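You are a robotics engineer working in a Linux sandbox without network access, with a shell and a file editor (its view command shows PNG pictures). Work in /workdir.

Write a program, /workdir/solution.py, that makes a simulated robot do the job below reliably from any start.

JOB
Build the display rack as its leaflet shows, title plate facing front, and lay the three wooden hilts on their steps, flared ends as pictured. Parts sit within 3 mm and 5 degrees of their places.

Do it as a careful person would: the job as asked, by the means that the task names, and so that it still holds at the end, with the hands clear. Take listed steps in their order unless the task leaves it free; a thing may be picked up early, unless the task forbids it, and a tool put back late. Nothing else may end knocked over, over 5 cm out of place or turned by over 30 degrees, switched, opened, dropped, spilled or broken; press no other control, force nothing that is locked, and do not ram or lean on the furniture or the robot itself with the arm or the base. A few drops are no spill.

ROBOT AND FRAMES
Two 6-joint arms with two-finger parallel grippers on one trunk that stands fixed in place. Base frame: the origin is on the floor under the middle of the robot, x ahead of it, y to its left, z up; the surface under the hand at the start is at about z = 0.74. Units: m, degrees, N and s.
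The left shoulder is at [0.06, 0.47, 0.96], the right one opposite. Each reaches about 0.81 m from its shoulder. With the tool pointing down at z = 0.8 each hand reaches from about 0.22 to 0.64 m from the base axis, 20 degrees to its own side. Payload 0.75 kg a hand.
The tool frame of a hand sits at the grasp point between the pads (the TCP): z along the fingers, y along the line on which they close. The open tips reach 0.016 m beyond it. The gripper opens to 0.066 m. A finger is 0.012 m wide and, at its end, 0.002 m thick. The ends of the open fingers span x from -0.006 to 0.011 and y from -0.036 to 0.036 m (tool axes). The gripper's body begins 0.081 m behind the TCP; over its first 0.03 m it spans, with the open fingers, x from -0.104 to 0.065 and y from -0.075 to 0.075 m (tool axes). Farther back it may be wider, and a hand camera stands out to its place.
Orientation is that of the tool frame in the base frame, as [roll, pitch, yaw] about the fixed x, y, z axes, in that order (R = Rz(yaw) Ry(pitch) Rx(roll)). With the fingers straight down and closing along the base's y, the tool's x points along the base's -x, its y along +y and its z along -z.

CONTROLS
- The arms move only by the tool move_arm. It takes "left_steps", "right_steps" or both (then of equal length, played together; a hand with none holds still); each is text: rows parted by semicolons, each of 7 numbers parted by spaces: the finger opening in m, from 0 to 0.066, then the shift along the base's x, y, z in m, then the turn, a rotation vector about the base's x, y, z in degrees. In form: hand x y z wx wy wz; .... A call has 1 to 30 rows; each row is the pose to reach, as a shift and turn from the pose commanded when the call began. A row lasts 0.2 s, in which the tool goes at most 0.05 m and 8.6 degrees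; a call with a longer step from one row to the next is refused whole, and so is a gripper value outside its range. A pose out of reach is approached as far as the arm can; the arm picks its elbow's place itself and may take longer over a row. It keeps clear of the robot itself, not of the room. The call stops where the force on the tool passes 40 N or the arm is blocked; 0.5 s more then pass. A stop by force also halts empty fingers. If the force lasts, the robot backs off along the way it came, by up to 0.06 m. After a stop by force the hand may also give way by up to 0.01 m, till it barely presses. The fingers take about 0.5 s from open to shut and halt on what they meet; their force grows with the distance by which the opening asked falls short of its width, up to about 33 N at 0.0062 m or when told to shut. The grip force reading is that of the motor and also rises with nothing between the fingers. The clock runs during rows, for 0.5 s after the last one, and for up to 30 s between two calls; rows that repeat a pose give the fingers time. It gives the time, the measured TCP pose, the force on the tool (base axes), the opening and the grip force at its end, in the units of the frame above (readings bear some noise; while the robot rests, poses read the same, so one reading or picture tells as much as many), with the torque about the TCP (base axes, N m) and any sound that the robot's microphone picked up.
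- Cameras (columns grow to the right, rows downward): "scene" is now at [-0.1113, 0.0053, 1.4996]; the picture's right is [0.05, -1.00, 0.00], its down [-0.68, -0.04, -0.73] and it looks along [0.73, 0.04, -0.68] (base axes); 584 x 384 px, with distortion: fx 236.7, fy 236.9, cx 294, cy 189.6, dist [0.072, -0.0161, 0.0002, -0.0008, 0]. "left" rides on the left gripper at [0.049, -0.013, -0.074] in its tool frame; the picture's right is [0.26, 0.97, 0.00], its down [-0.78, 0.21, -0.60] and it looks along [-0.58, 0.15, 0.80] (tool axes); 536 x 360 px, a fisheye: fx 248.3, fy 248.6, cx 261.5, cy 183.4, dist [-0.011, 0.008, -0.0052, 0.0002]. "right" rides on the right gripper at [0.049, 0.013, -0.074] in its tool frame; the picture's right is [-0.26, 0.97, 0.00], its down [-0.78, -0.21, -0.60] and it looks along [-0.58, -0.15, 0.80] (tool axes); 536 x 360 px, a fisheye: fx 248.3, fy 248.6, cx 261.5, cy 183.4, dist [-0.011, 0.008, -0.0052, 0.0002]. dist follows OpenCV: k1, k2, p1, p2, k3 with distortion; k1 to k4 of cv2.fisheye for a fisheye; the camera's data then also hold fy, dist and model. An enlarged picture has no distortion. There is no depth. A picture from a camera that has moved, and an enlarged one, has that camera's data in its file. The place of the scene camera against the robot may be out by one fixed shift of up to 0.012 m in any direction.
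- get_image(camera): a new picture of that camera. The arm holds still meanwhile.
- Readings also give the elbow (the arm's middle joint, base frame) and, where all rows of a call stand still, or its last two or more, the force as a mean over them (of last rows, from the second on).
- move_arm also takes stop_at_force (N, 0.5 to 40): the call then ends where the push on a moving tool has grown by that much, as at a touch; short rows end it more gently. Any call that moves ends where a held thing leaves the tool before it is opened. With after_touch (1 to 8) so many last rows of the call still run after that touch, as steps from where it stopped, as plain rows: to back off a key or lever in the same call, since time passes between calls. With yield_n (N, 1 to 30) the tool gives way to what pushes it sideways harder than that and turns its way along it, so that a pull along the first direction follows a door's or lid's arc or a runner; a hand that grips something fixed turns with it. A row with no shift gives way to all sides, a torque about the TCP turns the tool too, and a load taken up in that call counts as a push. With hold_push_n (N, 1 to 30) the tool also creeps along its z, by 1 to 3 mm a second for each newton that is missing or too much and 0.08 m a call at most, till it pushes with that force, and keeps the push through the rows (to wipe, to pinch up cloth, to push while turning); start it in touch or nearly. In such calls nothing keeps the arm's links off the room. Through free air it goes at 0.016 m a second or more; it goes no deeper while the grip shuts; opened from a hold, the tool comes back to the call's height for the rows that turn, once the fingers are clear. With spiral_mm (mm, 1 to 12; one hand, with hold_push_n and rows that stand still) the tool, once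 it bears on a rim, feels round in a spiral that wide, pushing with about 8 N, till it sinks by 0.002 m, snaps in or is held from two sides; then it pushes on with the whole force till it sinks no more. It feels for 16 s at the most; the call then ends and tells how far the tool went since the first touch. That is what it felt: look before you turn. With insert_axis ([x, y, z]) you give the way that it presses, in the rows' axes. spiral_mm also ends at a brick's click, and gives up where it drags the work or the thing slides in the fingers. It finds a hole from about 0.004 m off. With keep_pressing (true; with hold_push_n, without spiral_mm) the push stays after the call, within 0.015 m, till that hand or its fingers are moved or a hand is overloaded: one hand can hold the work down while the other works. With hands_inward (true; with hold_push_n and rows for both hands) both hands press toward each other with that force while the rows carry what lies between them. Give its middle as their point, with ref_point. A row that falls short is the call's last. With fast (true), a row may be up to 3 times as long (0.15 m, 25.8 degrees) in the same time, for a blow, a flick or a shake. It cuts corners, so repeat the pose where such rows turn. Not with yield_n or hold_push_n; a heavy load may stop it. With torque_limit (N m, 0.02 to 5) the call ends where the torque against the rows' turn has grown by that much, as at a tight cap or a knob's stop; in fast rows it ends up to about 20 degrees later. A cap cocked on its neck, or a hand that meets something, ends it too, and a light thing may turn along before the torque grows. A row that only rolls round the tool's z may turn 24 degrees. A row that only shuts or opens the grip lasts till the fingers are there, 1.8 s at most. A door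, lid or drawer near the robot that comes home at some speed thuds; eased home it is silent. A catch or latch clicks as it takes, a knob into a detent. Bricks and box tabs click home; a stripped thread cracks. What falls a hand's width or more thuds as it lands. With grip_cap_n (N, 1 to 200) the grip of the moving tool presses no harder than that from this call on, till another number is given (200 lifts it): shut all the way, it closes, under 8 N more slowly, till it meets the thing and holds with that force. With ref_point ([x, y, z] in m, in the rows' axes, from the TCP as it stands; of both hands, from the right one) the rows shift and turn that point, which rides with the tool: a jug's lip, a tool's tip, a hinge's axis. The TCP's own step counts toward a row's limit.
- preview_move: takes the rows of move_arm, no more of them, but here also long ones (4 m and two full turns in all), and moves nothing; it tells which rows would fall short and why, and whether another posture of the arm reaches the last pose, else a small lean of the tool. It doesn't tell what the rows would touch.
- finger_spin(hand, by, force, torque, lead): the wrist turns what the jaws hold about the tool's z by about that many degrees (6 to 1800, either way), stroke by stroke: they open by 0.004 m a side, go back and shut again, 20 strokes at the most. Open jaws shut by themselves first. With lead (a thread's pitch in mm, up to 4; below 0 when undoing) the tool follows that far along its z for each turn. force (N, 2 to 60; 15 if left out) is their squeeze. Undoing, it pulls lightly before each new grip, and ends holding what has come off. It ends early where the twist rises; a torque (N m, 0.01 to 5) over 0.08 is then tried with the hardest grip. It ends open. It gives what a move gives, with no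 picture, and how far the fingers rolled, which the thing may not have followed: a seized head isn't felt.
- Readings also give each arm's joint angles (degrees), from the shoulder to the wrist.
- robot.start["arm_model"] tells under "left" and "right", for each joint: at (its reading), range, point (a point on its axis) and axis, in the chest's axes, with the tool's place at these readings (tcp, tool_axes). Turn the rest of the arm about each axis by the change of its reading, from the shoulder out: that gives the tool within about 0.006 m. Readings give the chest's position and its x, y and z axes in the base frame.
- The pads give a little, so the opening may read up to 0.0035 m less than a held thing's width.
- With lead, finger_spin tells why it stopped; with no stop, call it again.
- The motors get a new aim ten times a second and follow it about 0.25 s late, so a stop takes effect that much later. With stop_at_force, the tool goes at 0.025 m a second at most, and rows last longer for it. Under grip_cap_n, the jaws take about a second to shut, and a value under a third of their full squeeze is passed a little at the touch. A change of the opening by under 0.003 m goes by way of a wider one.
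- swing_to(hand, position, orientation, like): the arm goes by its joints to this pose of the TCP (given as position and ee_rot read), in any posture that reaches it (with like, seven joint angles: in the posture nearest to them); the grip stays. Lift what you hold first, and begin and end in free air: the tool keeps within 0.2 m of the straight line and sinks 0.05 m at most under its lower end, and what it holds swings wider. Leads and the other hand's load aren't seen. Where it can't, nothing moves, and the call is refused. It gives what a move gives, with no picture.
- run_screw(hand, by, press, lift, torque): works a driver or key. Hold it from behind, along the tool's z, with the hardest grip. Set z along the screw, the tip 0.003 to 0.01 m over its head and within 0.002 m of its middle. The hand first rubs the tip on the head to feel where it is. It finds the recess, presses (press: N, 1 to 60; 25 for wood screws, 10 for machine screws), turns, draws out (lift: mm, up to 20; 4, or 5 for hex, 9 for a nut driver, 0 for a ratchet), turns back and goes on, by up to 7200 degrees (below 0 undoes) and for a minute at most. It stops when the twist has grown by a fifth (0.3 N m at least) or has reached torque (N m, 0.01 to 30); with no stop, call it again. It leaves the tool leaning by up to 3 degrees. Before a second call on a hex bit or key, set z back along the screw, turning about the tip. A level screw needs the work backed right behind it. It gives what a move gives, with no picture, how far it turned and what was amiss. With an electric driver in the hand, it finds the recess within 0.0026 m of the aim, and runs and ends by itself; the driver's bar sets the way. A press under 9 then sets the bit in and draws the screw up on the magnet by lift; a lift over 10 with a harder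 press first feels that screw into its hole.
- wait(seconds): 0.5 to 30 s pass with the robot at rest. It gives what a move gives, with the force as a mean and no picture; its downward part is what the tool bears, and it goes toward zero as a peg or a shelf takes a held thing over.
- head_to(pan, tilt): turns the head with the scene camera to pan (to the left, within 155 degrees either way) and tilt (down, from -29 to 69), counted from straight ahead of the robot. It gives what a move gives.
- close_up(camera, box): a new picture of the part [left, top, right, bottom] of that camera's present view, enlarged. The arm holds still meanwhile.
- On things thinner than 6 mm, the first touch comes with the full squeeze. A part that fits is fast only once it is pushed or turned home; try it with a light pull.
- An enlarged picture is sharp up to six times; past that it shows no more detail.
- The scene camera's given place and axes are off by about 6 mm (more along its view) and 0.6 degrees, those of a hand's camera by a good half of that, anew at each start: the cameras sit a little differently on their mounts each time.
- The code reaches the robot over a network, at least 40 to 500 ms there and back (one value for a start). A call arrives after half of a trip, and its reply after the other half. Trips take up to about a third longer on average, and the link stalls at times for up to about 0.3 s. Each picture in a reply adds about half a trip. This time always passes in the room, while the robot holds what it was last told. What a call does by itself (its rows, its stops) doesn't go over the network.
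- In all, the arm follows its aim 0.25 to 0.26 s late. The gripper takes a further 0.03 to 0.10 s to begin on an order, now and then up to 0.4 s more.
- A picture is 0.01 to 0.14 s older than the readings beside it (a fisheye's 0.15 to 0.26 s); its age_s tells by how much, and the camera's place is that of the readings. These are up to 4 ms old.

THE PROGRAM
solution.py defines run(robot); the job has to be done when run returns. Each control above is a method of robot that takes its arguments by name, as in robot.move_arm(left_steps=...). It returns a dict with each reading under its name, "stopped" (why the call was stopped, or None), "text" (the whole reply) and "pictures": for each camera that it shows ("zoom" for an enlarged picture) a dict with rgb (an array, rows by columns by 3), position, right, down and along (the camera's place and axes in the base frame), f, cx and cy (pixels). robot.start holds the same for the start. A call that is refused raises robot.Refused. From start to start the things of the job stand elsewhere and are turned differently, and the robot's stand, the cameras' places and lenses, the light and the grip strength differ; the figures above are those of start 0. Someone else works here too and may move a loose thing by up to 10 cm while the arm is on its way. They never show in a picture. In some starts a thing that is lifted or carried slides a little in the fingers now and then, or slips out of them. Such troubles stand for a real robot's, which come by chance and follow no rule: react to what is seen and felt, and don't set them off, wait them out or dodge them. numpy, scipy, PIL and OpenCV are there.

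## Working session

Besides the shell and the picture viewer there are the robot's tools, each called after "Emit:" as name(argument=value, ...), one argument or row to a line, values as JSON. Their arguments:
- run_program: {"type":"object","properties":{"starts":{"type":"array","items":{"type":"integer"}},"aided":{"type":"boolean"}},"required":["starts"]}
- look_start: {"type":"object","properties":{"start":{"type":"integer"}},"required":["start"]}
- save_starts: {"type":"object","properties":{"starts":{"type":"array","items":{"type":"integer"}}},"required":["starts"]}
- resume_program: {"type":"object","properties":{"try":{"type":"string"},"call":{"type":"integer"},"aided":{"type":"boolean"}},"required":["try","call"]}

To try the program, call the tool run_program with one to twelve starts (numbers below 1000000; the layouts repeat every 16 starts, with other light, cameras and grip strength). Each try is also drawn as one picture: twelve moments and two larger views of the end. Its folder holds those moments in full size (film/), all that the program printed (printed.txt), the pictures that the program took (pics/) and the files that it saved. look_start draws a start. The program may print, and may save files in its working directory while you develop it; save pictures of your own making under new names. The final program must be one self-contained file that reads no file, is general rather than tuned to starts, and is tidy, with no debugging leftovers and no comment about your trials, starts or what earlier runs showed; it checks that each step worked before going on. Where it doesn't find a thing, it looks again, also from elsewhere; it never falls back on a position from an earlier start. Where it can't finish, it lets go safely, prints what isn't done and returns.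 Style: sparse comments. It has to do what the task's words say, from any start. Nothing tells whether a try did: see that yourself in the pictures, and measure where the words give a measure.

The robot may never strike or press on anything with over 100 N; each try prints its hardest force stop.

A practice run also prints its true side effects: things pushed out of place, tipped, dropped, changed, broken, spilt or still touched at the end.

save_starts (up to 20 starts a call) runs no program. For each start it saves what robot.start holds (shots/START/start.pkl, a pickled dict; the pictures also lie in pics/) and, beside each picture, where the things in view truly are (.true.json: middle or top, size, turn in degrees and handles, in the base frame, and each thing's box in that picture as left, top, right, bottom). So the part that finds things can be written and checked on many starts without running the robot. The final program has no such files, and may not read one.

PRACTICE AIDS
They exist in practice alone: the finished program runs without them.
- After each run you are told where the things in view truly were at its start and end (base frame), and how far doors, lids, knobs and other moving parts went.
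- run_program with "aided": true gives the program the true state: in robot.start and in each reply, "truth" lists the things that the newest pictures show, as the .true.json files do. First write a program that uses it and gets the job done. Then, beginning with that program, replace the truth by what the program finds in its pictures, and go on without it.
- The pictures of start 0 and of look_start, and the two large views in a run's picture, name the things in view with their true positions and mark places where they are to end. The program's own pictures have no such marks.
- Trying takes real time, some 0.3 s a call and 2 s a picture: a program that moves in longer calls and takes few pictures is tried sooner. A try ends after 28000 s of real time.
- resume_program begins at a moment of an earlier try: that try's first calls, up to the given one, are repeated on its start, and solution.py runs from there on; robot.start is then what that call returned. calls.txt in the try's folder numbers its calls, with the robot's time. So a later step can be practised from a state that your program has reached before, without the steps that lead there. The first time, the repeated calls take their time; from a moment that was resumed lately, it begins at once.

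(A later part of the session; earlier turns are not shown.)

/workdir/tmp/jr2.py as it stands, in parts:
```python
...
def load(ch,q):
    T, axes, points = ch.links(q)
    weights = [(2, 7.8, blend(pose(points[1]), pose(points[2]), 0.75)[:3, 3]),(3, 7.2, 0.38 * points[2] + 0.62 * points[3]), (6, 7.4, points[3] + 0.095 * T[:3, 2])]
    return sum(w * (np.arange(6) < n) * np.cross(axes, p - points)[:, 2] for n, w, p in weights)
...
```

Emit:
run_program(
  starts=[48,34,22,29],
)

```text
start 48: the program ran to its end; ended at 452 s after 241 calls; force stops 0; side effects: rack peg0 is still touched; rack board is still touched; picture: runs/023_start48/film.png
truly, at the start (base frame, m): stepped upright middle [0.513, 0.275, 0.805], turned -90.0 degrees; stepped upright middle [0.513, 0.345, 0.805], turned -90.0 degrees; oak tie rail middle [0.606, -0.305, 0.759], turned -122.0 degrees; locking peg middle [0.337, 0.307, 0.782], turned -108.0 degrees; locking peg middle [0.39, 0.445, 0.782], turned -73.0 degrees; hilt saddle middle [0.284, 0.264, 0.768], turned 83.0 degrees; hilt saddle middle [0.292, 0.161, 0.767], turned -70.0 degrees; hilt saddle middle [0.45, 0.516, 0.754], turned 179.0 degrees; hilt saddle middle [0.649, 0.289, 0.767], turned -85.0 degrees; hilt saddle middle [0.569, 0.472, 0.767], turned 2.0 degrees; hilt saddle middle [0.5, 0.473, 0.767], turned 59.0 degrees; brass title plate middle [0.303, 0.06, 0.767], turned -90.0 degrees; cream wooden hilt middle [0.408, -0.25, 0.774], turned -90.0 degrees; red wooden hilt middle [0.483, -0.25, 0.774], turned -90.0 degrees; brown wooden hilt middle [0.333, -0.25, 0.774], turned -90.0 degrees; walnut plinth middle [0.456, 0.06, 0.761], turned -90.0 degrees
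truly, at the end (base frame, m): stepped upright middle [0.468, -0.01, 0.808], turned -90.0 degrees; stepped upright middle [0.468, 0.13, 0.808], turned -90.0 degrees; oak tie rail middle [0.515, 0.062, 0.817], turned -90.0 degrees; locking peg middle [0.408, 0.261, 0.852], turned 16.0 degrees; locking peg middle [0.39, 0.445, 0.782], turned -73.0 degrees; hilt saddle middle [0.284, 0.264, 0.768], turned 83.0 degrees; hilt saddle middle [0.292, 0.161, 0.767], turned -70.0 degrees; hilt saddle middle [0.45, 0.516, 0.754], turned 179.0 degrees; hilt saddle middle [0.649, 0.289, 0.767], turned -85.0 degrees; hilt saddle middle [0.5, 0.473, 0.767], turned 59.0 degrees; brass title plate middle [0.303, 0.06, 0.767], turned -90.0 degrees; cream wooden hilt middle [0.408, -0.25, 0.774], turned -90.0 degrees; red wooden hilt middle [0.483, -0.25, 0.774], turned -90.0 degrees; brown wooden hilt middle [0.333, -0.25, 0.774], turned -90.0 degrees; walnut plinth middle [0.456, 0.06, 0.761], turned -90.0 degrees; display rack project board middle [0.538, 0.05, 0.756], turned -90.0 degrees
right peg: the right arm doesn't reach that far
right peg: the right arm doesn't reach that far
R upR: 1/1 | L upR: 1/1 | rail: 1/1 1/1 N | R peg: H T H T FAILED PUT T
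calls 240 sim 452 real 870 cpu 163

start 34: the program ran to its end; ended at 1067 s after 557 calls; force stops 0; side effects: none; picture: runs/023_start34/film.png
truly, at the start (base frame, m): stepped upright middle [0.463, 0.125, 0.805], turned -90.0 degrees; stepped upright middle [0.463, 0.195, 0.805], turned -90.0 degrees; oak tie rail middle [0.518, -0.395, 0.769], turned -90.0 degrees; locking peg middle [0.238, 0.316, 0.782], turned -163.0 degrees; locking peg middle [0.459, 0.236, 0.782], turned -32.0 degrees; hilt saddle middle [0.413, 0.325, 0.767], turned 94.0 degrees; hilt saddle middle [0.235, 0.196, 0.767], turned -179.0 degrees; hilt saddle middle [0.577, 0.317, 0.767], turned -135.0 degrees; hilt saddle middle [0.282, 0.066, 0.76], turned 97.0 degrees; hilt saddle middle [0.601, 0.164, 0.767], turned -86.0 degrees; hilt saddle middle [0.332, 0.296, 0.767], turned 96.0 degrees; brass title plate middle [0.253, -0.09, 0.767], turned -90.0 degrees; cream wooden hilt middle [0.358, -0.4, 0.774], turned -90.0 degrees; red wooden hilt middle [0.433, -0.4, 0.774], turned -90.0 degrees; brown wooden hilt middle [0.283, -0.4, 0.774], turned -90.0 degrees; walnut plinth middle [0.405, -0.09, 0.761], turned -90.0 degrees
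truly, at the end (base frame, m): stepped upright middle [0.419, -0.159, 0.808], turned -90.0 degrees; stepped upright middle [0.418, -0.02, 0.808], turned -90.0 degrees; oak tie rail middle [0.466, -0.088, 0.817], turned -90.0 degrees; locking peg middle [0.477, -0.348, 0.762], turned -154.0 degrees; locking peg middle [0.465, 0.003, 0.834], turned -169.0 degrees; hilt saddle middle [0.413, 0.325, 0.767], turned 94.0 degrees; hilt saddle middle [0.237, 0.204, 0.767], turned -175.0 degrees; hilt saddle middle [0.577, 0.317, 0.767], turned -135.0 degrees; hilt saddle middle [0.282, 0.067, 0.76], turned 94.0 degrees; hilt saddle middle [0.601, 0.164, 0.767], turned -86.0 degrees; hilt saddle middle [0.255, 0.051, 0.76], turned -149.0 degrees; brass title plate middle [0.253, -0.09, 0.767], turned -90.0 degrees; cream wooden hilt middle [0.358, -0.4, 0.774], turned -90.0 degrees; red wooden hilt middle [0.433, -0.4, 0.774], turned -90.0 degrees; brown wooden hilt middle [0.283, -0.4, 0.774], turned -90.0 degrees; walnut plinth middle [0.406, -0.09, 0.761], turned -90.0 degrees
right upright: the upright jams
right peg: the peg can't be seen in the fingers
right peg: the peg can't be seen in the fingers
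right saddle of step 3: the saddle wasn't caught
right saddle of step 3: the saddle wasn't caught
right saddle of step 2: the saddle wasn't caught
right saddle of step 2: the saddle wasn't caught
R upR: H s s s T s 1/1 | L upR: H H 1/1 | rail: s 1/1 s 1/1 N | R peg: H s s T T FAILED PUT | L peg: s s 2/2 | R3: T T FAILED | R2: H T H T FAILED PUT
calls 557 sim 1067 real 2046 cpu 287

start 22: the program ran to its end; ended at 860 s after 359 calls; force stops 0; side effects: none; picture: runs/023_start22/film.png
truly, at the start (base frame, m): stepped upright middle [0.463, 0.275, 0.805], turned -90.0 degrees; stepped upright middle [0.463, 0.345, 0.805], turned -90.0 degrees; oak tie rail middle [0.518, -0.245, 0.769], turned -90.0 degrees; locking peg middle [0.575, 0.372, 0.782], turned -151.0 degrees; locking peg middle [0.481, 0.442, 0.782], turned 106.0 degrees; hilt saddle middle [0.244, 0.439, 0.767], turned -88.0 degrees; hilt saddle middle [0.418, 0.379, 0.767], turned 82.0 degrees; hilt saddle middle [0.329, 0.464, 0.767], turned 147.0 degrees; hilt saddle middle [0.445, 0.471, 0.767], turned 0.0 degrees; hilt saddle middle [0.271, 0.219, 0.767], turned -143.0 degrees; hilt saddle middle [0.232, 0.285, 0.768], turned 88.0 degrees; brass title plate middle [0.253, 0.06, 0.767], turned -90.0 degrees; cream wooden hilt middle [0.358, -0.25, 0.774], turned -90.0 degrees; red wooden hilt middle [0.433, -0.25, 0.774], turned -90.0 degrees; brown wooden hilt middle [0.283, -0.25, 0.774], turned -90.0 degrees; walnut plinth middle [0.405, 0.06, 0.761], turned -90.0 degrees
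truly, at the end (base frame, m): stepped upright middle [0.419, -0.01, 0.808], turned -90.0 degrees; stepped upright middle [0.419, 0.13, 0.808], turned -90.0 degrees; oak tie rail middle [0.466, 0.06, 0.817], turned -90.0 degrees; locking peg middle [0.466, 0.151, 0.834], turned 76.0 degrees; locking peg middle [0.255, -0.112, 0.762], turned 57.0 degrees; hilt saddle middle [0.244, 0.439, 0.767], turned -87.0 degrees; hilt saddle middle [0.418, 0.379, 0.767], turned 82.0 degrees; hilt saddle middle [0.329, 0.464, 0.767], turned 147.0 degrees; hilt saddle middle [0.445, 0.471, 0.767], turned 0.0 degrees; hilt saddle middle [0.271, 0.219, 0.767], turned -143.0 degrees; hilt saddle middle [0.232, 0.285, 0.768], turned 88.0 degrees; brass title plate middle [0.253, 0.06, 0.767], turned -90.0 degrees; cream wooden hilt middle [0.358, -0.25, 0.774], turned -90.0 degrees; red wooden hilt middle [0.433, -0.25, 0.774], turned -90.0 degrees; brown wooden hilt middle [0.283, -0.25, 0.774], turned -90.0 degrees; walnut plinth middle [0.406, 0.06, 0.761], turned -90.0 degrees
right peg: the peg can't be seen in the fingers
right peg: the peg can't be seen in the fingers
right saddle of step 3: the saddle wasn't caught
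right saddle of step 3: the left arm refuses: it found no way there; nothing moved
right saddle of step 2: the left arm can't get there in a straight line
right saddle of step 2: the left arm refuses: row 1 steps farther than a row can; nothing moved
R upR: s 1/1 | L upR: 1/1 | rail: s 1/1 1/1 N | R peg: H T T FAILED PUT | L peg: SEARCH moved 1/1 | R3: T moved moved T FAILED | R2: moved T T FAILED
calls 357 sim 857 real 1569 cpu 252

start 29: the program ran to its end; ended at 724 s after 388 calls; force stops 0; side effects: none; picture: runs/023_start29/film.png
truly, at the start (base frame, m): stepped upright middle [0.513, 0.225, 0.805], turned -90.0 degrees; stepped upright middle [0.513, 0.295, 0.805], turned -90.0 degrees; oak tie rail middle [0.649, -0.274, 0.759], turned 3.0 degrees; locking peg middle [0.524, 0.412, 0.782], turned -177.0 degrees; locking peg middle [0.371, 0.436, 0.77], turned 19.0 degrees; hilt saddle middle [0.326, 0.416, 0.767], turned 152.0 degrees; hilt saddle middle [0.261, 0.418, 0.755], turned 171.0 degrees; hilt saddle middle [0.477, 0.338, 0.767], turned 71.0 degrees; hilt saddle middle [0.377, 0.319, 0.767], turned -94.0 degrees; hilt saddle middle [0.474, 0.445, 0.756], turned -38.0 degrees; hilt saddle middle [0.639, 0.347, 0.767], turned -10.0 degrees; brass title plate middle [0.303, 0.01, 0.767], turned -90.0 degrees; cream wooden hilt middle [0.408, -0.3, 0.774], turned -90.0 degrees; red wooden hilt middle [0.483, -0.3, 0.774], turned -90.0 degrees; brown wooden hilt middle [0.333, -0.3, 0.774], turned -90.0 degrees; walnut plinth middle [0.455, 0.01, 0.761], turned -90.0 degrees
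truly, at the end (base frame, m): stepped upright middle [0.467, -0.059, 0.808], turned -90.0 degrees; stepped upright middle [0.467, 0.081, 0.808], turned -90.0 degrees; oak tie rail middle [0.514, 0.011, 0.817], turned 90.0 degrees; locking peg middle [0.514, 0.102, 0.834], turned 36.0 degrees; locking peg middle [0.515, -0.08, 0.834], turned -160.0 degrees; hilt saddle middle [0.518, -0.059, 0.865], turned -90.0 degrees; hilt saddle middle [0.261, 0.418, 0.755], turned 171.0 degrees; hilt saddle middle [0.477, 0.338, 0.767], turned 71.0 degrees; hilt saddle middle [0.377, 0.319, 0.767], turned -94.0 degrees; hilt saddle middle [0.474, 0.445, 0.756], turned -37.0 degrees; hilt saddle middle [0.639, 0.347, 0.767], turned -10.0 degrees; brass title plate middle [0.303, 0.01, 0.767], turned -90.0 degrees; cream wooden hilt middle [0.408, -0.3, 0.774], turned -90.0 degrees; red wooden hilt middle [0.483, -0.3, 0.774], turned -90.0 degrees; brown wooden hilt middle [0.333, -0.3, 0.774], turned -90.0 degrees; walnut plinth middle [0.455, 0.011, 0.761], turned -90.0 degrees
right saddle of step 2: the saddle wasn't caught
right saddle of step 2: the left arm refuses: row 1 steps farther than a row can; nothing moved
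right saddle of step 1: the left arm refuses: row 1 steps farther than a row can; nothing moved
right saddle of step 1: the left arm refuses: row 1 steps farther than a row can; nothing moved
left saddle of step 3: the left arm refuses: row 1 steps farther than a row can; nothing moved
left saddle of step 3: the left arm refuses: row 1 steps farther than a row can; nothing moved
R upR: s 1/1 | L upR: 1/1 | rail: 1/1 s 1/1 N | R peg: moved H s s s s 5/5 | L peg: 1/1 | R3: H s 1/1 | R2: T T FAILED | R1: T T FAILED | L3: T T FAILED
calls 383 sim 716 real 1449 cpu 242
```

```bash
cd /workdir; cat > tmp/tr.sh <<'EOF'
#!/bin/bash
# tr.sh RUN FROM TO : compact trace
sed -n "/$2/,/${3:-ZZZZ}/p" runs/$1/trace.txt | sed -E 's/ plan \[[^]]*\]//; s/ F \[.*//; s/\[ +/[/g; s/ +/ /g; s/-0\. /0 /g; s/-0\.\]/0]/g; s/([0-9])\. /\1 /g; s/([0-9])\.\]/\1]/g; s/ +\]/]/g' | { if [ -z "$H" ]; then sed -E 's/ \| host [^|S]*//g'; else cat; fi; } | cut -c1-${W:-170}
EOF
chmod +x tmp/tr.sh; for s in 48 34 22 29; do echo "## $s"; H=1 W=300 tmp/tr.sh 023_start$s ' nudge' '   result' | sed -E 's/ q[0-9./ ]*cam \[[^]]*\]//; s/host [0-9./]* //g; s/rail m[0-9./ ]*//'; done
```

```text
## 48
 nudge 164 short 47.1
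 prod right tilt 50 az 90 camz -0.8
 look 168 r | [0.1 -0.3 -0.3 0 0 -0.1] | [13.3 -69.8 19.3] roll 0.2 | [13.3 70.4 19.9] roll 0.4 SHORT 47.10
 look 171 r | [0 0 -0.1 0 0 0] | [13.4 -69.6 19.2] roll 0.4 | [13.2 70.3 19.9] roll 0.4 SHORT 47.26
 look 175 r | [-3.4 -0.5 0 0 0 0.6] | [13.8 -69.5 19.2] roll 0.4 | [13 70.4 19.9] roll 0.4 SHORT 41.80
 look 179 r | [-1.9 -0.4 0 0 0 0.3] | [14 -69.4 19.3] roll 0.3 | [12.8 70.8 19.9] roll 0.4 SHORT 39.15
 look 183 r | [0 0.4 0.1 0 0 -0.2] | [14 -69.3 19.4] roll 0.4 | [12.8 70.9 19.9] roll 0.5 SHORT 31.25
 look 187 r | [-1.9 0 0.2 0.2 0 0.2] | [14 -69.2 19.6] roll 0.5 | [12.9 71 19.7] roll 0.6 SHORT 26.33
 look 191 r | [-3.6 0.1 0.1 0 0.1 0] | [14 -69.1 19.7] roll 0.5 | [12.9 71 19.7] roll 0.6 SHORT 24.60
 look 195 r | [-3.5 0.1 0 0 0 0] | [14 -69.1 19.6] roll 0.5 | [13 71.1 19.7] roll 0.6 SHORT 20.92
 look 199 r | [-2.7 0 0.2 0.1 -0.1 -0.2] | [13.9 -69 19.7] roll 0.5 | [13 71 19.8] roll 0.6 SHORT 18.74
 look 203 r | [-1.7 0.3 0 0 0 -0.3] | [14 -69.1 19.7] roll 0.5 | [13.2 71.1 19.7] roll 0.6 SHORT 15.56
 look 207 r | [-0.7 -0.3 0.1 0.1 0 0.1] | [13.8 -69.1 19.8] roll 0.5 | [13.4 71 19.7] roll 0.6 SHORT 12.89
 look 211 r | [1.1 0.3 -0.1 -0.1 0 -0.2] | [13.8 -69.2 19.7] roll 0.4 | [13.5 71 19.7] roll 0.6 SHORT 4.27
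 prod inch 213 want 1.74 got [-0.61 1.29 -0.1]
 prod inch 214 want 1.61 got [1 2.66 0.41]
 look 217 r | [-0.3 0.1 0.1 0 0 0.2] | [13.6 -69.2 19.8] roll 0.3 | [13.5 71 19.7] roll 0.6 SHORT -0.58
 result [-0.03 0.58 -0.45 0.03 -0.38 0.06]
## 34
 nudge 286 short 48.8
 prod right tilt 50 az 90 camz -0.8
 look 290 r | [-0.3 -0.2 -0.2 0.1 0.1 -0.1] | [13.7 -69.9 19.5] roll -0.3 | [13.1 70.1 19.9] roll 0.0 SHORT 48.92
 look 293 r | [-0.1 0 -0.1 0.1 0.1 0] | [13.6 -69.9 19.5] roll -0.3 | [12.9 70.1 20.1] roll 0.0 SHORT 48.94
 look 297 r | [-0.3 -0.2 0 0 0 0.1] | [13.7 -69.9 19.5] roll -0.3 | [12.8 70 20.3] roll 0.0 SHORT 39.37
 look 301 r | [0 0.1 0 0 -0.1 0] | [13.9 -69.9 19.5] roll -0.2 | [12.6 69.9 20.4] roll -0.1 SHORT 28.81
 look 305 r | [-0.3 0.3 0.1 -0.1 0.2 -0.4] | [13.7 -69.9 19.7] roll -0.2 | [12.8 69.9 20.3] roll -0.1 SHORT 18.56
 look 309 r | [0.5 0 0.1 0 0 -0.2] | [13.6 -70 19.8] roll -0.2 | [12.9 69.8 20.2] roll -0.1 SHORT 7.58
 look 313 r | [0.2 -0.1 0 0 -0.1 0] | [13.6 -70 19.6] roll -0.2 | [13.1 69.7 20.1] roll -0.2 SHORT 4.11
 prod inch 315 want 0.62 got [0.09 0.4 -0.09]
 prod inch 316 want 0.63 got [0.01 0.11 0]
 look 319 r | [0 -0.1 -0.1 0 0 0.1] | [13.7 -70 19.5] roll -0.2 | [13.2 69.7 20.1] roll -0.2 SHORT 0.74
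 prod inch 321 want 0.53 got [-0.21 -0.01 -0.21]
 prod inch 322 want 0.90 got [-0.1 0 -0.2]
 look 325 r | [0 -0.2 -0.2 0 0.1 -0.1] | [13.9 -70 19.3] roll -0.2 | [13.3 69.7 19.9] roll -0.3 SHORT 0.73
 prod inch 327 want 0.31 got [1.53 0.4 0.68]
 prod inch 328 want 0.13 got [0.1 0.09 -0.22]
 look 331 r | [-0.5 0 0 -0.1 0 0] | [13.8 -70 19.3] roll -0.2 | [13.4 69.7 19.9] roll -0.2 SHORT 0.72
 prod inch 333 want 1.25 got [-1.73 1.13 -0.73]
 prod inch 334 want 0.95 got [-0.32 0.33 0]
 look 337 r | [0 -0.1 -0.1 0.1 0 0] | [13.9 -70 19.2] roll -0.2 | [13.5 69.7 19.8] roll -0.2 SHORT 0.76
 prod inch 339 want 1.47 got [-0.3 0.9 -0.4]
 prod inch 340 want 1.54 got [-0.38 1.79 0]
 look 343 r | [-0.3 0.1 0 -0.1 0 -0.1] | [13.8 -70 19.3] roll -0.2 | [13.5 69.7 19.8] roll -0.3 SHORT 0.18
 result [0.45 -0.17 -1.24 -0.56 -0.6 -0.58]
## 22
 nudge 172 short 47.1
 prod right tilt 50 az 90 camz -0.8
 look 176 r | [0 -0.2 -0.2 0 0 0] | [13.6 -69.9 19.3] roll 0.0 | [13.7 70.3 19.6] roll 0.4 SHORT 47.09
 look 179 r | [0 0 0 0.1 0 0] | [13.6 -69.9 19.3] roll 0.0 | [13.6 70.3 19.8] roll 0.4 SHORT 47.06
 look 183 r | [0.5 0.3 0.1 0.1 0 -0.5] | [13.7 -69.7 19.5] roll 0.2 | [13.5 70.3 19.9] roll 0.4 SHORT 38.09
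 look 187 r | [-0.4 -0.1 0.1 0 0 0.1] | [13.7 -69.5 19.5] roll 0.4 | [13.5 70.4 19.9] roll 0.5 SHORT 29.23
 look 191 r | [0.2 0.2 -0.1 -0.1 0 0.2] | [13.6 -69.3 19.5] roll 0.6 | [13.5 70.3 19.8] roll 0.4 SHORT 20.33
 look 195 r | [-0.2 -0.2 0 -0.1 0 0.1] | [13.6 -69.2 19.5] roll 0.5 | [13.6 70.4 19.7] roll 0.4 SHORT 13.02
 look 199 r | [0.3 0.1 0 0 0 0] | [13.4 -69.4 19.5] roll 0.4 | [13.7 70.4 19.6] roll 0.4 SHORT 4.55
 prod inch 201 want 1.77 got [0.74 1.28 0.18]
 prod inch 202 want 1.67 got [-0.58 1.71 0.07]
 look 205 r | [0 -0.1 -0.1 0 -0.1 0.2] | [13.6 -69.4 19.3] roll 0.3 | [13.9 70.4 19.6] roll 0.4 SHORT 0.21
 result [-0.01 -0.21 -0.71 -0.24 -0.44 0.24]
## 29
 nudge 172 short 45.4
 prod right tilt 50 az 90 camz -0.8
 look 176 r | [0 -0.2 -0.2 0.1 0 0] | [12.9 -70 19.4] roll -0.2 | [13.3 70.8 19.8] roll 0.7 SHORT 45.40
 look 179 r | [0 0 0 0.3 0 0] | [13 -69.9 19.4] roll -0.2 | [13.2 70.8 19.9] roll 0.6 SHORT 45.38
 look 183 r | [1.3 -0.1 0.1 0 0 -0.2] | [12.9 -69.9 19.5] roll -0.2 | [13.2 70.7 19.9] roll 0.6 SHORT 34.50
 look 187 r | [0.2 -0.1 -0.1 0 -0.2 0.1] | [13 -70 19.1] roll -0.3 | [13.3 70.7 19.8] roll 0.6 SHORT 24.24
 look 191 r | [0.1 0 -0.1 0 0.1 0] | [12.8 -69.9 19.4] roll -0.2 | [13.5 70.8 19.6] roll 0.6 SHORT 15.01
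 look 195 r | [-0.2 0 0 0 0 -0.1] | [12.8 -69.8 19.5] roll -0.3 | [13.5 70.9 19.5] roll 0.7 SHORT 5.29
 look 199 r | [0.2 0.1 0 0 0.1 0] | [12.7 -69.8 19.6] roll -0.2 | [13.6 70.9 19.6] roll 0.7 SHORT 4.00
 prod inch 201 want 1.22 got [1.64 1.8 2.36]
 prod inch 202 want 0.22 got [0.1 0.2 0.19]
 look 205 r | [0 -0.1 0.1 -0.1 -0.1 0.5] | [12.9 -69.7 19.5] roll -0.2 | [13.5 71 19.6] roll 0.8 SHORT 0.29
 result [0.08 -0.29 -0.56 -0.08 -0.25 0.15]
```

```bash
cd /workdir; tmp/tr.sh 023_start29 '===== right peg' '===== right saddle of step 1'
```

```text
===== right peg 206
-- state 206 right peg t=356
 look 210 l q0.69/413 cam [0.8 -3 -0.1] | peg m0.73 0.73/51 [7.7 4.6 -7.7 0.5 0.3 -3.6]
 NOT AS EXPECTED 0.7300115440171419
-- state 210 right peg t=378
 look 212 l q0.68/485 cam [-0.8 0.9 -0.3] | peg m0.73 0.73/56 [0.7 1.8 -3.9 -0.9 0.4 0]
 look 214 l q0.67/364 cam [0.5 0.5 0.6] | peg m0.73 0.73/49 [0 0.2 -0.2 -0.1 0.1 0]
 close_on 214 left peg tilt 45 az 90 camz -1.0 at [0 1 52] w 14.8 centre [-83.8 426.1 18.3]
 closed 218 width 13.2 off [-0.88 0.79 -0.37 0.21 0.26 -0.16]
 look 221 l q0.72/168 cam [-0.2 0.1 1.3] | peg m0.76 0.83/23 [0.9 -0.5 0.5 0.4 -0.9 0.2]
-- state 221 right peg t=399
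 hand_over 221 [-91 -11 109] tilt 55 az -109 camz -0.8
 look 224 l q0.69/505 cam [1.5 -0.8 -2.9] | peg m0.72 0.72/26 [0 -0.1 -1 -1 -0.2 0]
 look 226 r q0.79/459 cam [1.2 0 -0.9] | peg m0.79 0.79/56 [-2.4 -0.3 -3.8 -0.9 -0.6 0]
 look 228 r q0.77/330 cam [-0.3 -1 0] | peg m0.70 0.70/46 [0.6 -0.1 -1.1 0.5 0.3 0]
 close_on 228 right peg tilt 46 az 117 camz -1.0 at [0 -1 22] w 20.8 centre [-76.2 -11 135.7]
 closed 232 width 19.3 off [0.68 1.04 1.84 0.27 0.07 -0.11]
 look 237 r q0.73/322 cam [-1.3 -1.6 -0.7] | peg m0.61 0.61/46 [0.2 1 -1.5 0.7 0.6 -0.1]
-- state 237 right peg t=438
 set_in 237 right peg right tilt 46 az 90 camz -1.0 [28 45 76 56 49 89]
 look 240 r q0.76/592 0.74/894 cam [-0.3 -1.3 -0.3] | peg m0.62 0.70/46 0.53/39 [0 -0.1 0 -0.6 0.4 0.1]| host 0.82/262 [13.1 -69.9 19.2] roll -0.4
 look 244 r q0.77/591 0.74/879 cam [0.5 -1.1 0.2] | peg m0.52 0.59/47 0.43/39 [0.1 0.2 -0.4 0.2 -0.1 -0.1]| host 0.85/360 [13.2 -69.9 19.1] roll -0.3
 inch 245 h 4.5->4.0 aim [-0.4 -0.7 0] err [0 -0.7 0] rot [0 0.4 0]
 inch 246 h 2.0->2.5 aim [-0.1 -0.2 0] err [0.1 -0.7 0] rot [0.1 0.2 0]
 PUSH 247 h -4.5->-0.4 aim [0 0 0] err [2.5 0.6 0] rot [0.8 -0.5 -0.2]
 STIR 248 h -1.4 err [-0.5 0.7 0]
 look 252 r q0.78/584 0.74/876 cam [0.4 -0.8 0] | peg m0.56 0.65/46 0.45/38 [0 0 0.2 0.1 0.1 0]| host 0.84/359 [13.8 -70.1 19] roll -0.3
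 inch 253 h 4.5->3.9 aim [-0.4 -0.7 0] err [-0.5 -2.6 0] rot [-0.1 0.2 -0.3]
 inch 254 h 2.0->1.8 aim [-0.1 -0.2 0] err [1.4 -0.5 0] rot [-0.1 -0.2 -0.4]
 PUSH 255 h -4.5->0.7 aim [0 0 0] err [1.6 1.8 0] rot [0.3 -0.2 -0.7]
 STIR 256 h 0.3 err [2.9 -0.1 0]
 look 260 r q0.78/593 0.74/869 cam [0 -1 -0.1] | peg m0.55 0.67/47 0.40/35 [0 0 0 0.1 0.1 0]| host 0.86/361 [13.8 -70 19.1] roll -0.8
 inch 261 h 4.5->3.7 aim [-0.3 0.1 0] err [-0.7 -0.7 0] rot [-0.1 0.2 -0.3]
 inch 262 h 2.0->1.6 aim [0 0.6 0] err [0.5 -0.4 0] rot [-0.1 0.2 -0.2]
 PUSH 263 h -4.5->0.1 aim [0.1 0.7 0] err [2.9 1.5 0] rot [0.3 0 -0.3]
 STIR 264 h 0.1 err [4.3 0.6 0]
 look 268 r q0.78/596 0.74/873 cam [0.3 -0.8 -0.5] | peg m0.53 0.63/46 0.41/35 [0 0 0.2 0 0.3 0]| host 0.85/359 [13.8 -69.9 19] roll -0.4
 inch 269 h 4.5->5.1 aim [0.3 -1.5 0] err [-0.1 1.4 0] rot [-0.3 -0.1 -0.1]
 inch 270 h 2.0->2.5 aim [0.5 -1 0] err [-1.1 1.2 0] rot [-0.3 0.2 0.1]
 PUSH 271 h -4.5->0.3 aim [0.6 -0.8 0] err [-0.1 2.7 0] rot [0.3 -0.5 0.6]
 STIR 272 h 0.5 err [2.1 1.3 0]
 look 276 r q0.78/597 0.75/871 cam [0.2 -0.9 -0.2] | peg m0.54 0.64/46 0.41/35 [0 0 0 0.1 0 0]| host 0.85/354 [13.8 -69.9 19] roll -0.2
 inch 277 h 4.5->2.0 aim [-1.7 -0.4 0] err [-2.1 -1.4 0] rot [0.1 0.6 -0.5]
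 inch 278 h 2.0->1.8 aim [-1.4 0 0] err [-0.8 -1.2 0] rot [0.2 0.4 -0.6]
 PUSH 279 h -4.5->-4.9 aim [-1.3 0.2 0] err [0.4 -0.7 0] rot [0 0.7 -0.5]
 look 283 r q0.77/629 0.74/815 cam [0 -0.7 -0.4] | peg m0.40 0.44/46 0.34/23 [0 0 -0.2 0 -0.4 0]| host 0.86/431 [13.4 -69.9 19.1] roll -0.2
 home 283 True [0.21 0.21 1.4 0.92 0.42 -0.32] w 19.3
 look 288 r q0.76/648 0.75/869 cam [1 -0.5 0] | peg m0.65 0.63/60 0.67/49 [0.1 -0.3 -0.7 -0.2 1.4 0]| host 0.84/400 [13.5 -69.9 18.9] roll -0.2
 result [0.22 -0.54 0.84 -0.53 0.23 -0.5] merit 0.65
===== left peg 288
-- state 288 left peg t=517
 look 291 l q0.60/375 cam [0.3 -1.2 -2.3] | peg m0.81 0.81/54 [0.8 0.1 -1.1 0 0.4 0]
 look 293 l q0.57/369 cam [-0.7 0.8 2] | peg m0.80 0.80/56 [0.2 0.1 0.3 -0.1 0 0]
 close_on 293 left peg tilt 45 az 59 camz -1.0 at [0 1 36] w 11.3 centre [69.7 402.2 29.2]
 closed 297 width 11.3 off [0.97 1.59 0.44 0.27 -0.27 -0.1]
 look 300 l q0.70/179 cam [-0.4 -0.5 2.1] | peg m0.69 0.69/28 [0 -0.9 1.8 -0.5 0.6 0.2]
-- state 300 left peg t=545
 set_in 300 left peg left tilt 46 az -90 camz -1.0 [25 42 80 57 49 83]
 look 304 l q0.71/545 0.78/1012 cam [-0.3 0 0.7] | peg m0.76 0.74/29 0.78/48 [0.3 -0.1 -0.2 -0.4 -0.2 -0.1]| host 0.77/308 [13.4 -70 19] roll -0.2
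 look 308 l q0.76/567 0.77/1002 cam [-0.6 0.8 0] | peg m0.70 0.64/29 0.74/46 [0 0.1 -0.2 0 0.1 0]| host 0.76/284 [13.3 -70.1 19.1] roll -0.4
 inch 309 h 4.5->3.9 aim [0.4 0.7 0] err [-1.4 -0.3 0] rot [-0.3 0.1 0.5]
 inch 310 h 2.0->0.2 aim [0.1 0.2 0] err [-2.2 0.1 0] rot [-0.2 0.3 0.5]
 PUSH 311 h -4.5->-7.2 aim [0 0 0] err [-1.5 -0.6 0] rot [-0.1 0.9 0.6]
 look 315 l q0.75/592 0.76/943 cam [-0.8 0.9 -0.2] | peg m0.59 0.39/29 0.77/34 [0 0.2 -0.2 0.6 0 0.1]| host 0.76/266 [13.5 -70.1 19] roll -0.4
 home 315 True [-0.21 -0.4 0.42 -0.52 1.4 0.42] w 11.2
 look 320 l q0.74/630 0.79/956 cam [-0.6 0.1 -0.1] | peg m0.77 0.61/54 0.94/50 [0 0.8 0.1 -1.4 -0.3 0]| host 0.76/265 [13.4 -70.2 19.1] roll -0.4
 result [0.22 -0.28 0.28 -0.36 -0.01 0.26] merit 0.77
===== right saddle of step 3 320
-- state 320 right saddle of step 3 t=575
 look 323 l q0.72/533 cam [0 -0.4 -2.4] | saddle m0.82 0.82/67 [-0.5 0.1 0.8 -0.3 -0.3 0]
 look 325 l q0.70/486 cam [-0.3 0.2 1.9] | saddle m0.82 0.82/87 [0 -0.1 0 -0.1 0.2 0]
 close_on 325 left saddle tilt 45 az 62 camz -1.0 at [-14 0 7] w 16 centre [-129 406.2 16]
 closed 329 width 14.8 off [-0.09 0.47 0.17 0.25 -0.06 0.03]
 look 332 l q0.72/421 cam [-0.3 0.2 1] | saddle m0.81 0.81/91 [0 -0.4 -0.1 0.2 0.4 0.4]
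-- state 332 right saddle of step 3 t=601
 hand_over 332 [-78 -8 135] tilt 57 az -109 camz -0.8
 look 335 l q0.69/429 cam [-0.8 0.6 0.4] | saddle m0.73 0.73/85 [0 0 -0.2 -1.1 -0.2 -0.6]
 look 337 r q0.74/530 cam [0.9 0.1 -0.9] | saddle m0.63 0.63/50 [-0.8 2.1 0.8 -0.4 0.4 0.9]
 look 339 r q0.75/459 cam [-1 -1 0.3] | saddle m0.59 0.59/70 [0.9 -0.1 0.8 -1.3 0 0.9]
 close_on 339 right saddle tilt 60 az 112 camz -0.9 at [14 0 7] w 16 centre [-72.2 -7.4 140.3]
 closed 343 width 14.9 off [0.15 0.69 0 0.12 0.16 0.01]
 look 348 r q0.79/505 cam [0.2 -2 0.4] | saddle m0.69 0.69/92 [0.7 -0.2 -0.2 1.3 -0.1 -1.1]
-- state 348 right saddle of step 3 t=641
 set_in 348 right saddle of step 3 right tilt 60 az 1 camz -0.9 [58 41 86 -81 46 -60]
 look 353 r q0.75/457 0.79/411 cam [0.1 0.8 0] | saddle m0.81 0.83/90 0.71/24 [0.1 -0.1 -0.6 -0.2 0.1 0.1]
 look 357 r q0.74/467 0.77/406 cam [-0.8 -0.3 0.3] | saddle m0.72 0.81/90 0.50/33 [0.1 0.1 0 0.4 0 -0.3]
 inch 358 h 4.5->3.9 aim [0.8 0 0] err [-1 -0.1 0] rot [0 -0.1 0.1]
 inch 359 h 2.0->1.7 aim [0.2 0 0] err [-0.6 -0.2 0] rot [-0.2 -0.2 0.1]
 PUSH 360 h -4.5->-1.2 aim [0 0 0] err [0.6 0.5 0] rot [-0.2 -0.6 0.3]
 STIR 361 h -3.6 err [0.4 0.1 0]
 look 365 r q0.75/518 0.77/419 cam [-0.4 -0.3 0.3] | saddle m0.76 0.84/91 0.60/38 [-0.2 0 0.2 0.3 0.2 -0.1]
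 home 365 True [0.88 0.39 0.65 0.04 -0.8 -0.38] w 15.0
 look 370 r q0.73/646 0.77/453 cam [-0.5 0.2 0.2] | saddle m0.69 0.76/69 0.60/51 [-0.1 -0.4 -1.3 0.4 1 0.4]
 result [0.91 0.14 -0.82 0.29 0.29 0.07] merit 0.69
===== right saddle of step 2 370
-- state 370 right saddle of step 2 t=682
 look 375 l q0.75/700 cam [-0.7 -0.5 -0.4] | saddle m0.81 0.81/56 [-0.7 -0.3 1.1 0 0 -0.6]
 look 377 l q0.74/608 cam [0 0.6 -0.8] | saddle m0.80 0.80/59 [-0.1 0 0.2 -0.3 0.1 0]
 close_on 377 left saddle tilt 45 az -5 camz -1.0 at [-14 0 7] w 16 centre [-78.5 309.2 16.5]
 TROUBLE 383 the saddle wasn't caught [25.0, 29.9]
 closed 383 width 29.9 off [-66.86 13.27 137.62 5.61 14.39 3.64]
-- state 383 right saddle of step 2 t=716
 TROUBLE 383 the left arm refuses: row 1 steps farther than a row can; nothing moved [25.0, 29.9]
===== right saddle of step 1 383
```

```bash
cd /workdir; cat > tmp/lg.py <<'EOF'
import sys,pickle,numpy as np
np.set_printoptions(precision=3,suppress=True,linewidth=200)
L=pickle.load(open('runs/%s/log.pkl'%sys.argv[1],'rb')); a,b=int(sys.argv[2]),int(sys.argv[3])
for n,name,k,o in L:
    if a<=n<=b and name in('move_arm','swing_to'):
        side=k.get('hand') or ('left' if 'left_steps' in k else 'right'); rows=k.get(side+'_steps','').split(';')
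        print(n,name,side,len(rows),rows[-1],'|',np.array(o[side+'_position']),np.round(o[side+'_joint angles']),o[side+'_grip_width'],np.round(o[side+'_contact_force']),o['stopped'])
EOF
./py tmp/lg.py 023_start29 371 384; grep -E "^(37[89]|38[0-5]) " runs/023_start29/calls.txt | cut -c1-400
```

```text
371 move_arm right 30 0.025000 -0.185231 -0.582045 0.154341 70.500295 9.313944 -134.996957 | [ 0.269 -0.635  1.067] [-28. -19.   0. 109. -13.  88. -50.] 0.025 [ 4. -1.  2.] None
372 move_arm right 7 0.025000 -0.066024 0.016490 0.013582 10.999174 -7.337194 -20.649516 | [ 0.201 -0.62   1.08 ] [-47. -29.   0. 114.   0.  95. -47.] 0.025 [ 3. -2.  2.] None
373 move_arm left 30 0.030000 0.159265 -0.245253 -0.205501 68.535829 2.864510 -144.728734 | [0.359 0.378 0.877] [ 40.  -4.   0. 152. -95.  37. -34.] 0.0299 [ 2. -2. -0.] None
374 move_arm left 8 0.030000 -0.041196 -0.052149 -0.071723 4.252579 5.558896 -19.914026 | [0.315 0.326 0.839] [  49.    0.    0.  156. -107.   32.  -30.] 0.0299 [ 1. -3.  2.] None
376 move_arm left 5 0.030000 0.009900 0.001032 -0.033414 -0.768513 2.445194 -0.612363 | [0.315 0.33  0.83 ] [  47.    2.    0.  156. -110.   29.  -29.] 0.0299 [-4.  3.  2.] None
378 move_arm left 5 0.030000 -0.001825 -0.002292 -0.031874 -1.734250 3.703830 -0.447691 | [0.312 0.331 0.824] [  45.    1.    0.  156. -108.   24.  -33.] 0.0299 [-3.  2.  3.] None
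379 move_arm left 7 0.030000 0.008772 -0.002398 -0.003408 -0.617338 -0.456005 0.413367 | [0.32  0.324 0.824] [  44.    3.    0.  154. -110.   24.  -30.] 0.0299 [-1. -0.  3.] None
380 move_arm left 6 0.030000 -0.014869 -0.002011 -0.031229 -1.738186 4.939856 -0.787628 | [0.306 0.321 0.814] [  44.    3.    0.  154. -104.   19.  -35.] 0.0299 [-1. -0.  1.] None
381 move_arm left 2 0.000000 0.000000 0.000000 0.000000 0.000000 0.000000 0.000000 | [0.305 0.321 0.814] [  44.    3.    0.  154. -104.   19.  -36.] 0.0 [-0. -1. -1.] None
382 move_arm left 2 0.030000 0.000000 0.000000 0.000000 0.000000 0.000000 0.000000 | [0.305 0.321 0.814] [  44.    3.    0.  154. -104.   19.  -36.] 0.0299 [ 1. -2.  2.] None
383 move_arm left 5 0.030000 -0.026149 0.003803 0.107480 5.467204 1.889684 1.474327 | [0.28  0.332 0.913] [  50.  -22.    0.  147.  -37.   42. -104.] 0.0299 [ 0.  1. -3.] None
378 708.2 s move_arm
379 710.2 s move_arm
380 711.8 s move_arm
381 713.0 s move_arm
382 714.3 s move_arm
383 716.0 s move_arm
```

```bash
cd /workdir; ./py - <<'EOF'
import pickle,numpy as np
s=pickle.load(open('shots/0/start.pkl','rb')); print(np.round(s['arm_model']['left']['range'],1).tolist()); print(np.round(s['arm_model']['left']['point'],3).tolist()); print(s.keys())
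EOF
cat runs/023_start29/printed.txt | head; ls runs/023_start29/film; ./py tmp/lg.py 023_start22 305 357 | cut -c1-220 | tail -32
```

```text
[[-175.0, 175.0], [-104.0, 70.0], [0.0, 0.0], [2.0, 178.0], [-175.0, 175.0], [-105.0, 126.0], [-175.0, 175.0]]
[[0.06, 0.47, -0.048], [0.06, 0.47, 0.0], [0.06, 0.47, 0.0], [0.053, 0.471, 0.306], [0.247, 0.432, 0.274], [0.344, 0.412, 0.258], [0.342, 0.413, 0.154]]
dict_keys(['stopped', 'text', 'time', 'left_position', 'left_ee_rot', 'left_contact_force', 'left_torque', 'left_grip_width', 'left_finger_force', 'left_joint angles', 'left_elbow', 'right_position', 'right_ee_rot', 'right_contact_force', 'right_torque', 'right_grip_width', 'right_finger_force', 'right_joint angles', 'right_elbow', 'chest position', 'chest axes', 'head pan, tilt', 'pictures', 'arm_model'])
right saddle of step 2: the saddle wasn't caught
right saddle of step 2: the left arm refuses: row 1 steps farther than a row can; nothing moved
right saddle of step 1: the left arm refuses: row 1 steps farther than a row can; nothing moved
right saddle of step 1: the left arm refuses: row 1 steps farther than a row can; nothing moved
left saddle of step 3: the left arm refuses: row 1 steps farther than a row can; nothing moved
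left saddle of step 3: the left arm refuses: row 1 steps farther than a row can; nothing moved
R upR: s 1/1 | L upR: 1/1 | rail: 1/1 s 1/1 N | R peg: moved H s s s s 5/5 | L peg: 1/1 | R3: H s 1/1 | R2: T T FAILED | R1: T T FAILED | L3: T T FAILED
calls 383 sim 716 real 1449 cpu 242
00_0s.png
01_52s.png
02_88s.png
03_118s.png
04_149s.png
05_190s.png
06_228s.png
07_292s.png
08_371s.png
09_473s.png
10_588s.png
11_724s.png
316 move_arm left 7 0.000000 -0.005336 0.001632 -0.023061 0.130783 1.054448 0.066572 | [0.457 0.157 0.839] [24. 33.  0. 98. 59. 48. 72.] 0.0116 [2. 1. 6.] None
317 move_arm left 1 0.000000 0.005321 -0.001538 0.012604 -0.860817 -1.248962 0.551522 | [0.458 0.157 0.839] [24. 33.  0. 98. 59. 48. 71.] 0.0116 [-1.  1.  0.] None
320 move_arm left 1 0.000000 0.000834 -0.000091 0.000776 -0.078680 0.141654 0.125081 | [0.458 0.156 0.839] [24. 33.  0. 98. 59. 48. 72.] 0.0116 [-3.  1. -1.] None
321 move_arm left 2 0.021600 0.000000 0.000000 0.000000 0.000000 0.000000 0.000000 | [0.458 0.157 0.839] [24. 33.  0. 98. 59. 48. 72.] 0.0216 [-2.  1. -1.] None
322 move_arm left 4 0.021600 -0.000710 0.035791 0.034210 0.115291 0.004525 0.619486 | [0.46  0.19  0.871] [ 19.  28.   0. 100.  56.  53.  73.] 0.0216 [ 7. -3. -4.] None
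325 move_arm left 30 0.030000 -0.253697 0.058931 -0.051418 29.099276 -38.739092 -142.065710 | [0.208 0.252 0.83 ] [ 64.   9.   0. 129. -12.  55.  18.] 0.0297 [ 4. -6. -4.] None
326 move_arm left 27 0.030000 -0.036257 0.023861 -0.019149 44.666402 -11.206652 -119.817082 | [0.206 0.255 0.831] [ 65.   8.   0. 131. -15.  55.  16.] 0.0296 [ 4. -5. -2.] None
328 move_arm left 30 0.030000 0.028150 -0.010041 0.002334 -18.145054 3.530107 47.972636 | [0.231 0.249 0.834] [ 49.   4.   0. 133.   6.  44.  33.] 0.0297 [-3.  4.  2.] None
329 move_arm left 30 0.030000 -0.038442 -0.001550 -0.033160 28.295870 -5.510714 -70.644007 | [0.214 0.238 0.819] [ 65.  13.   0. 127. -15.  54.  20.] 0.0296 [-1.  4.  3.] None
330 move_arm left 10 0.030000 -0.010160 0.008595 -0.008786 5.162225 -0.088337 -12.768674 | [0.214 0.238 0.819] [ 65.  13.   0. 127. -15.  54.  20.] 0.0296 [0. 3. 2.] None
332 move_arm left 30 0.030000 0.018415 -0.033915 0.019201 -30.200626 8.972998 82.767035 | [0.23  0.206 0.836] [ 48.   4.   0. 136.  27.  32.  53.] 0.0297 [-3.  4.  1.] None
333 move_arm left 30 0.030000 -0.030795 0.011326 -0.026242 29.142531 -6.962100 -72.999739 | [0.208 0.209 0.816] [ 64.  15.   0. 122.  -7.  54.  33.] 0.0297 [-1.  4.  1.] None
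334 move_arm left 16 0.030000 -0.013216 0.021859 -0.012681 9.510004 -0.485573 -22.769136 | [0.208 0.209 0.816] [ 64.  15.   0. 122.  -7.  54.  33.] 0.0297 [-2.  4.  1.] None
335 move_arm left 30 0.030000 0.033266 -0.052529 0.020958 -40.063885 9.755591 114.083592 | [0.242 0.161 0.836] [ 59.   5.   0. 144. 170.   4. -18.] 0.0297 [ 2. -2.  0.] None
336 move_arm left 30 0.030000 -0.009082 0.014238 -0.014296 31.409522 -5.687572 -72.666859 | [0.229 0.178 0.821] [ 56.  13.   0. 124.  10.  42.  66.] 0.0297 [-4.  5.  1.] None
337 move_arm left 28 0.030000 -0.020346 0.051057 -0.022015 21.041339 1.610297 -47.408451 | [0.212 0.215 0.804] [ 63.  19.   0. 121.  -7.  56.  43.] 0.0297 [ 1. -1.  0.] None
338 move_arm left 30 0.030000 0.046805 -0.126901 0.038829 -47.907371 4.670588 80.561595 | [0.257 0.095 0.838] [ 58.  13.   0. 128.  66.  11.  51.] 0.0297 [-3.  6.  1.] None
339 move_arm left 30 0.030000 -0.075433 0.002757 -0.026288 37.356055 -14.874815 -71.020289 | [0.195 0.088 0.82 ] [ 70.  22.   0. 109.   2.  46.  60.] 0.0297 [-2.  4.  2.] None
340 move_arm left 30 0.030000 -0.050032 0.104036 -0.036173 27.266799 -0.075036 -49.866176 | [0.195 0.088 0.82 ] [ 70.  22.   0. 109.   2.  46.  60.] 0.0297 [-2.  4.  1.] None
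341 move_arm left 1 0.030000 0.000000 0.000000 0.000000 0.000000 0.000000 0.000000 | [0.195 0.088 0.82 ] [ 70.  22.   0. 109.   2.  46.  60.] 0.0297 [-2.  4.  1.] None
342 move_arm left 2 0.000000 0.000000 0.000000 0.000000 0.000000 0.000000 0.000000 | [0.195 0.088 0.82 ] [ 70.  22.   0. 109.   2.  46.  60.] 0.0004 [-1.  4.  1.] None
343 move_arm left 2 0.030000 0.000000 0.000000 0.000000 0.000000 0.000000 0.000000 | [0.195 0.088 0.82 ] [ 70.  22.   0. 109.   1.  46.  60.] 0.0301 [-1.  4.  0.] None
344 move_arm left 24 0.030000 0.030624 -0.204143 0.112524 -55.626964 50.695884 146.232571 | [ 0.24  -0.048  0.858] [ 72.  27.   0. 103. -13.  11. 174.] 0.0301 [-1.  7.  2.] None
345 move_arm left 30 0.030000 0.050546 -0.006930 0.174312 -60.153516 26.676043 51.676574 | [ 0.239 -0.053  0.858] [ 72.  27.   0. 102. -12.   9. 175.] 0.0301 [-2.  5.  1.] None
346 move_arm left 30 0.030000 0.290024 0.103067 -0.142421 142.005811 -43.278353 -91.691422 | [ 0.246 -0.052  0.859] [ 72.  28.   0. 101. -15.  11. 175.] 0.0301 [-2.  6.  1.] None
347 move_arm left 8 0.030000 0.020040 0.029621 -0.043605 27.946339 6.463905 -4.766308 | [ 0.266 -0.023  0.816] [ 68.  38.   0.  82.  -3.  48. 154.] 0.0301 [-4.  8.  0.] None
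349 move_arm left 30 0.030000 -0.151240 -0.028601 0.000629 -81.585977 -21.110648 71.073933 | [ 0.241 -0.058  0.799] [ 72.  36.   0.  99.  -9.   8. 175.] 0.0301 [ 3. -7. -4.] None
350 move_arm left 21 0.030000 -0.024145 0.230585 -0.022405 41.354097 74.298539 -25.444181 | [0.214 0.169 0.805] [ 45.  50.   0.  88.  32. 101. 123.] 0.0301 [-11.  13.  28.] None
352 move_arm left 30 0.056000 0.086830 0.082866 0.060348 3.386342 21.186399 -23.762407 | [0.209 0.164 0.8  ] [ 46.  47.   0.  91.  33.  96. 125.] 0.0559 [-5.  4.  2.] stopped in row 3 (left hand): the arm was blocked (ha
353 move_arm left 27 0.030000 0.030999 0.226018 0.037929 -32.527758 96.294731 -46.367189 | [0.255 0.241 0.879] [ 34.  49.   0.  87.  29. 125. 102.] 0.03 [-6.  3.  3.] None
355 move_arm left 30 0.030000 0.109065 -0.071257 0.112624 19.297679 2.223838 -42.655242 | [0.294 0.131 0.963] [ 43.  37.   0.  66.  30. 116. 175.] 0.03 [-6.  7. -1.] None
356 move_arm left 20 0.030000 -0.030766 -0.065354 -0.093599 39.401890 57.538061 -76.159902 | [0.3   0.13  0.961] [ 44.  44.   0.  56.  30. 125. 174.] 0.03 [-9.  8. -0.] None
```

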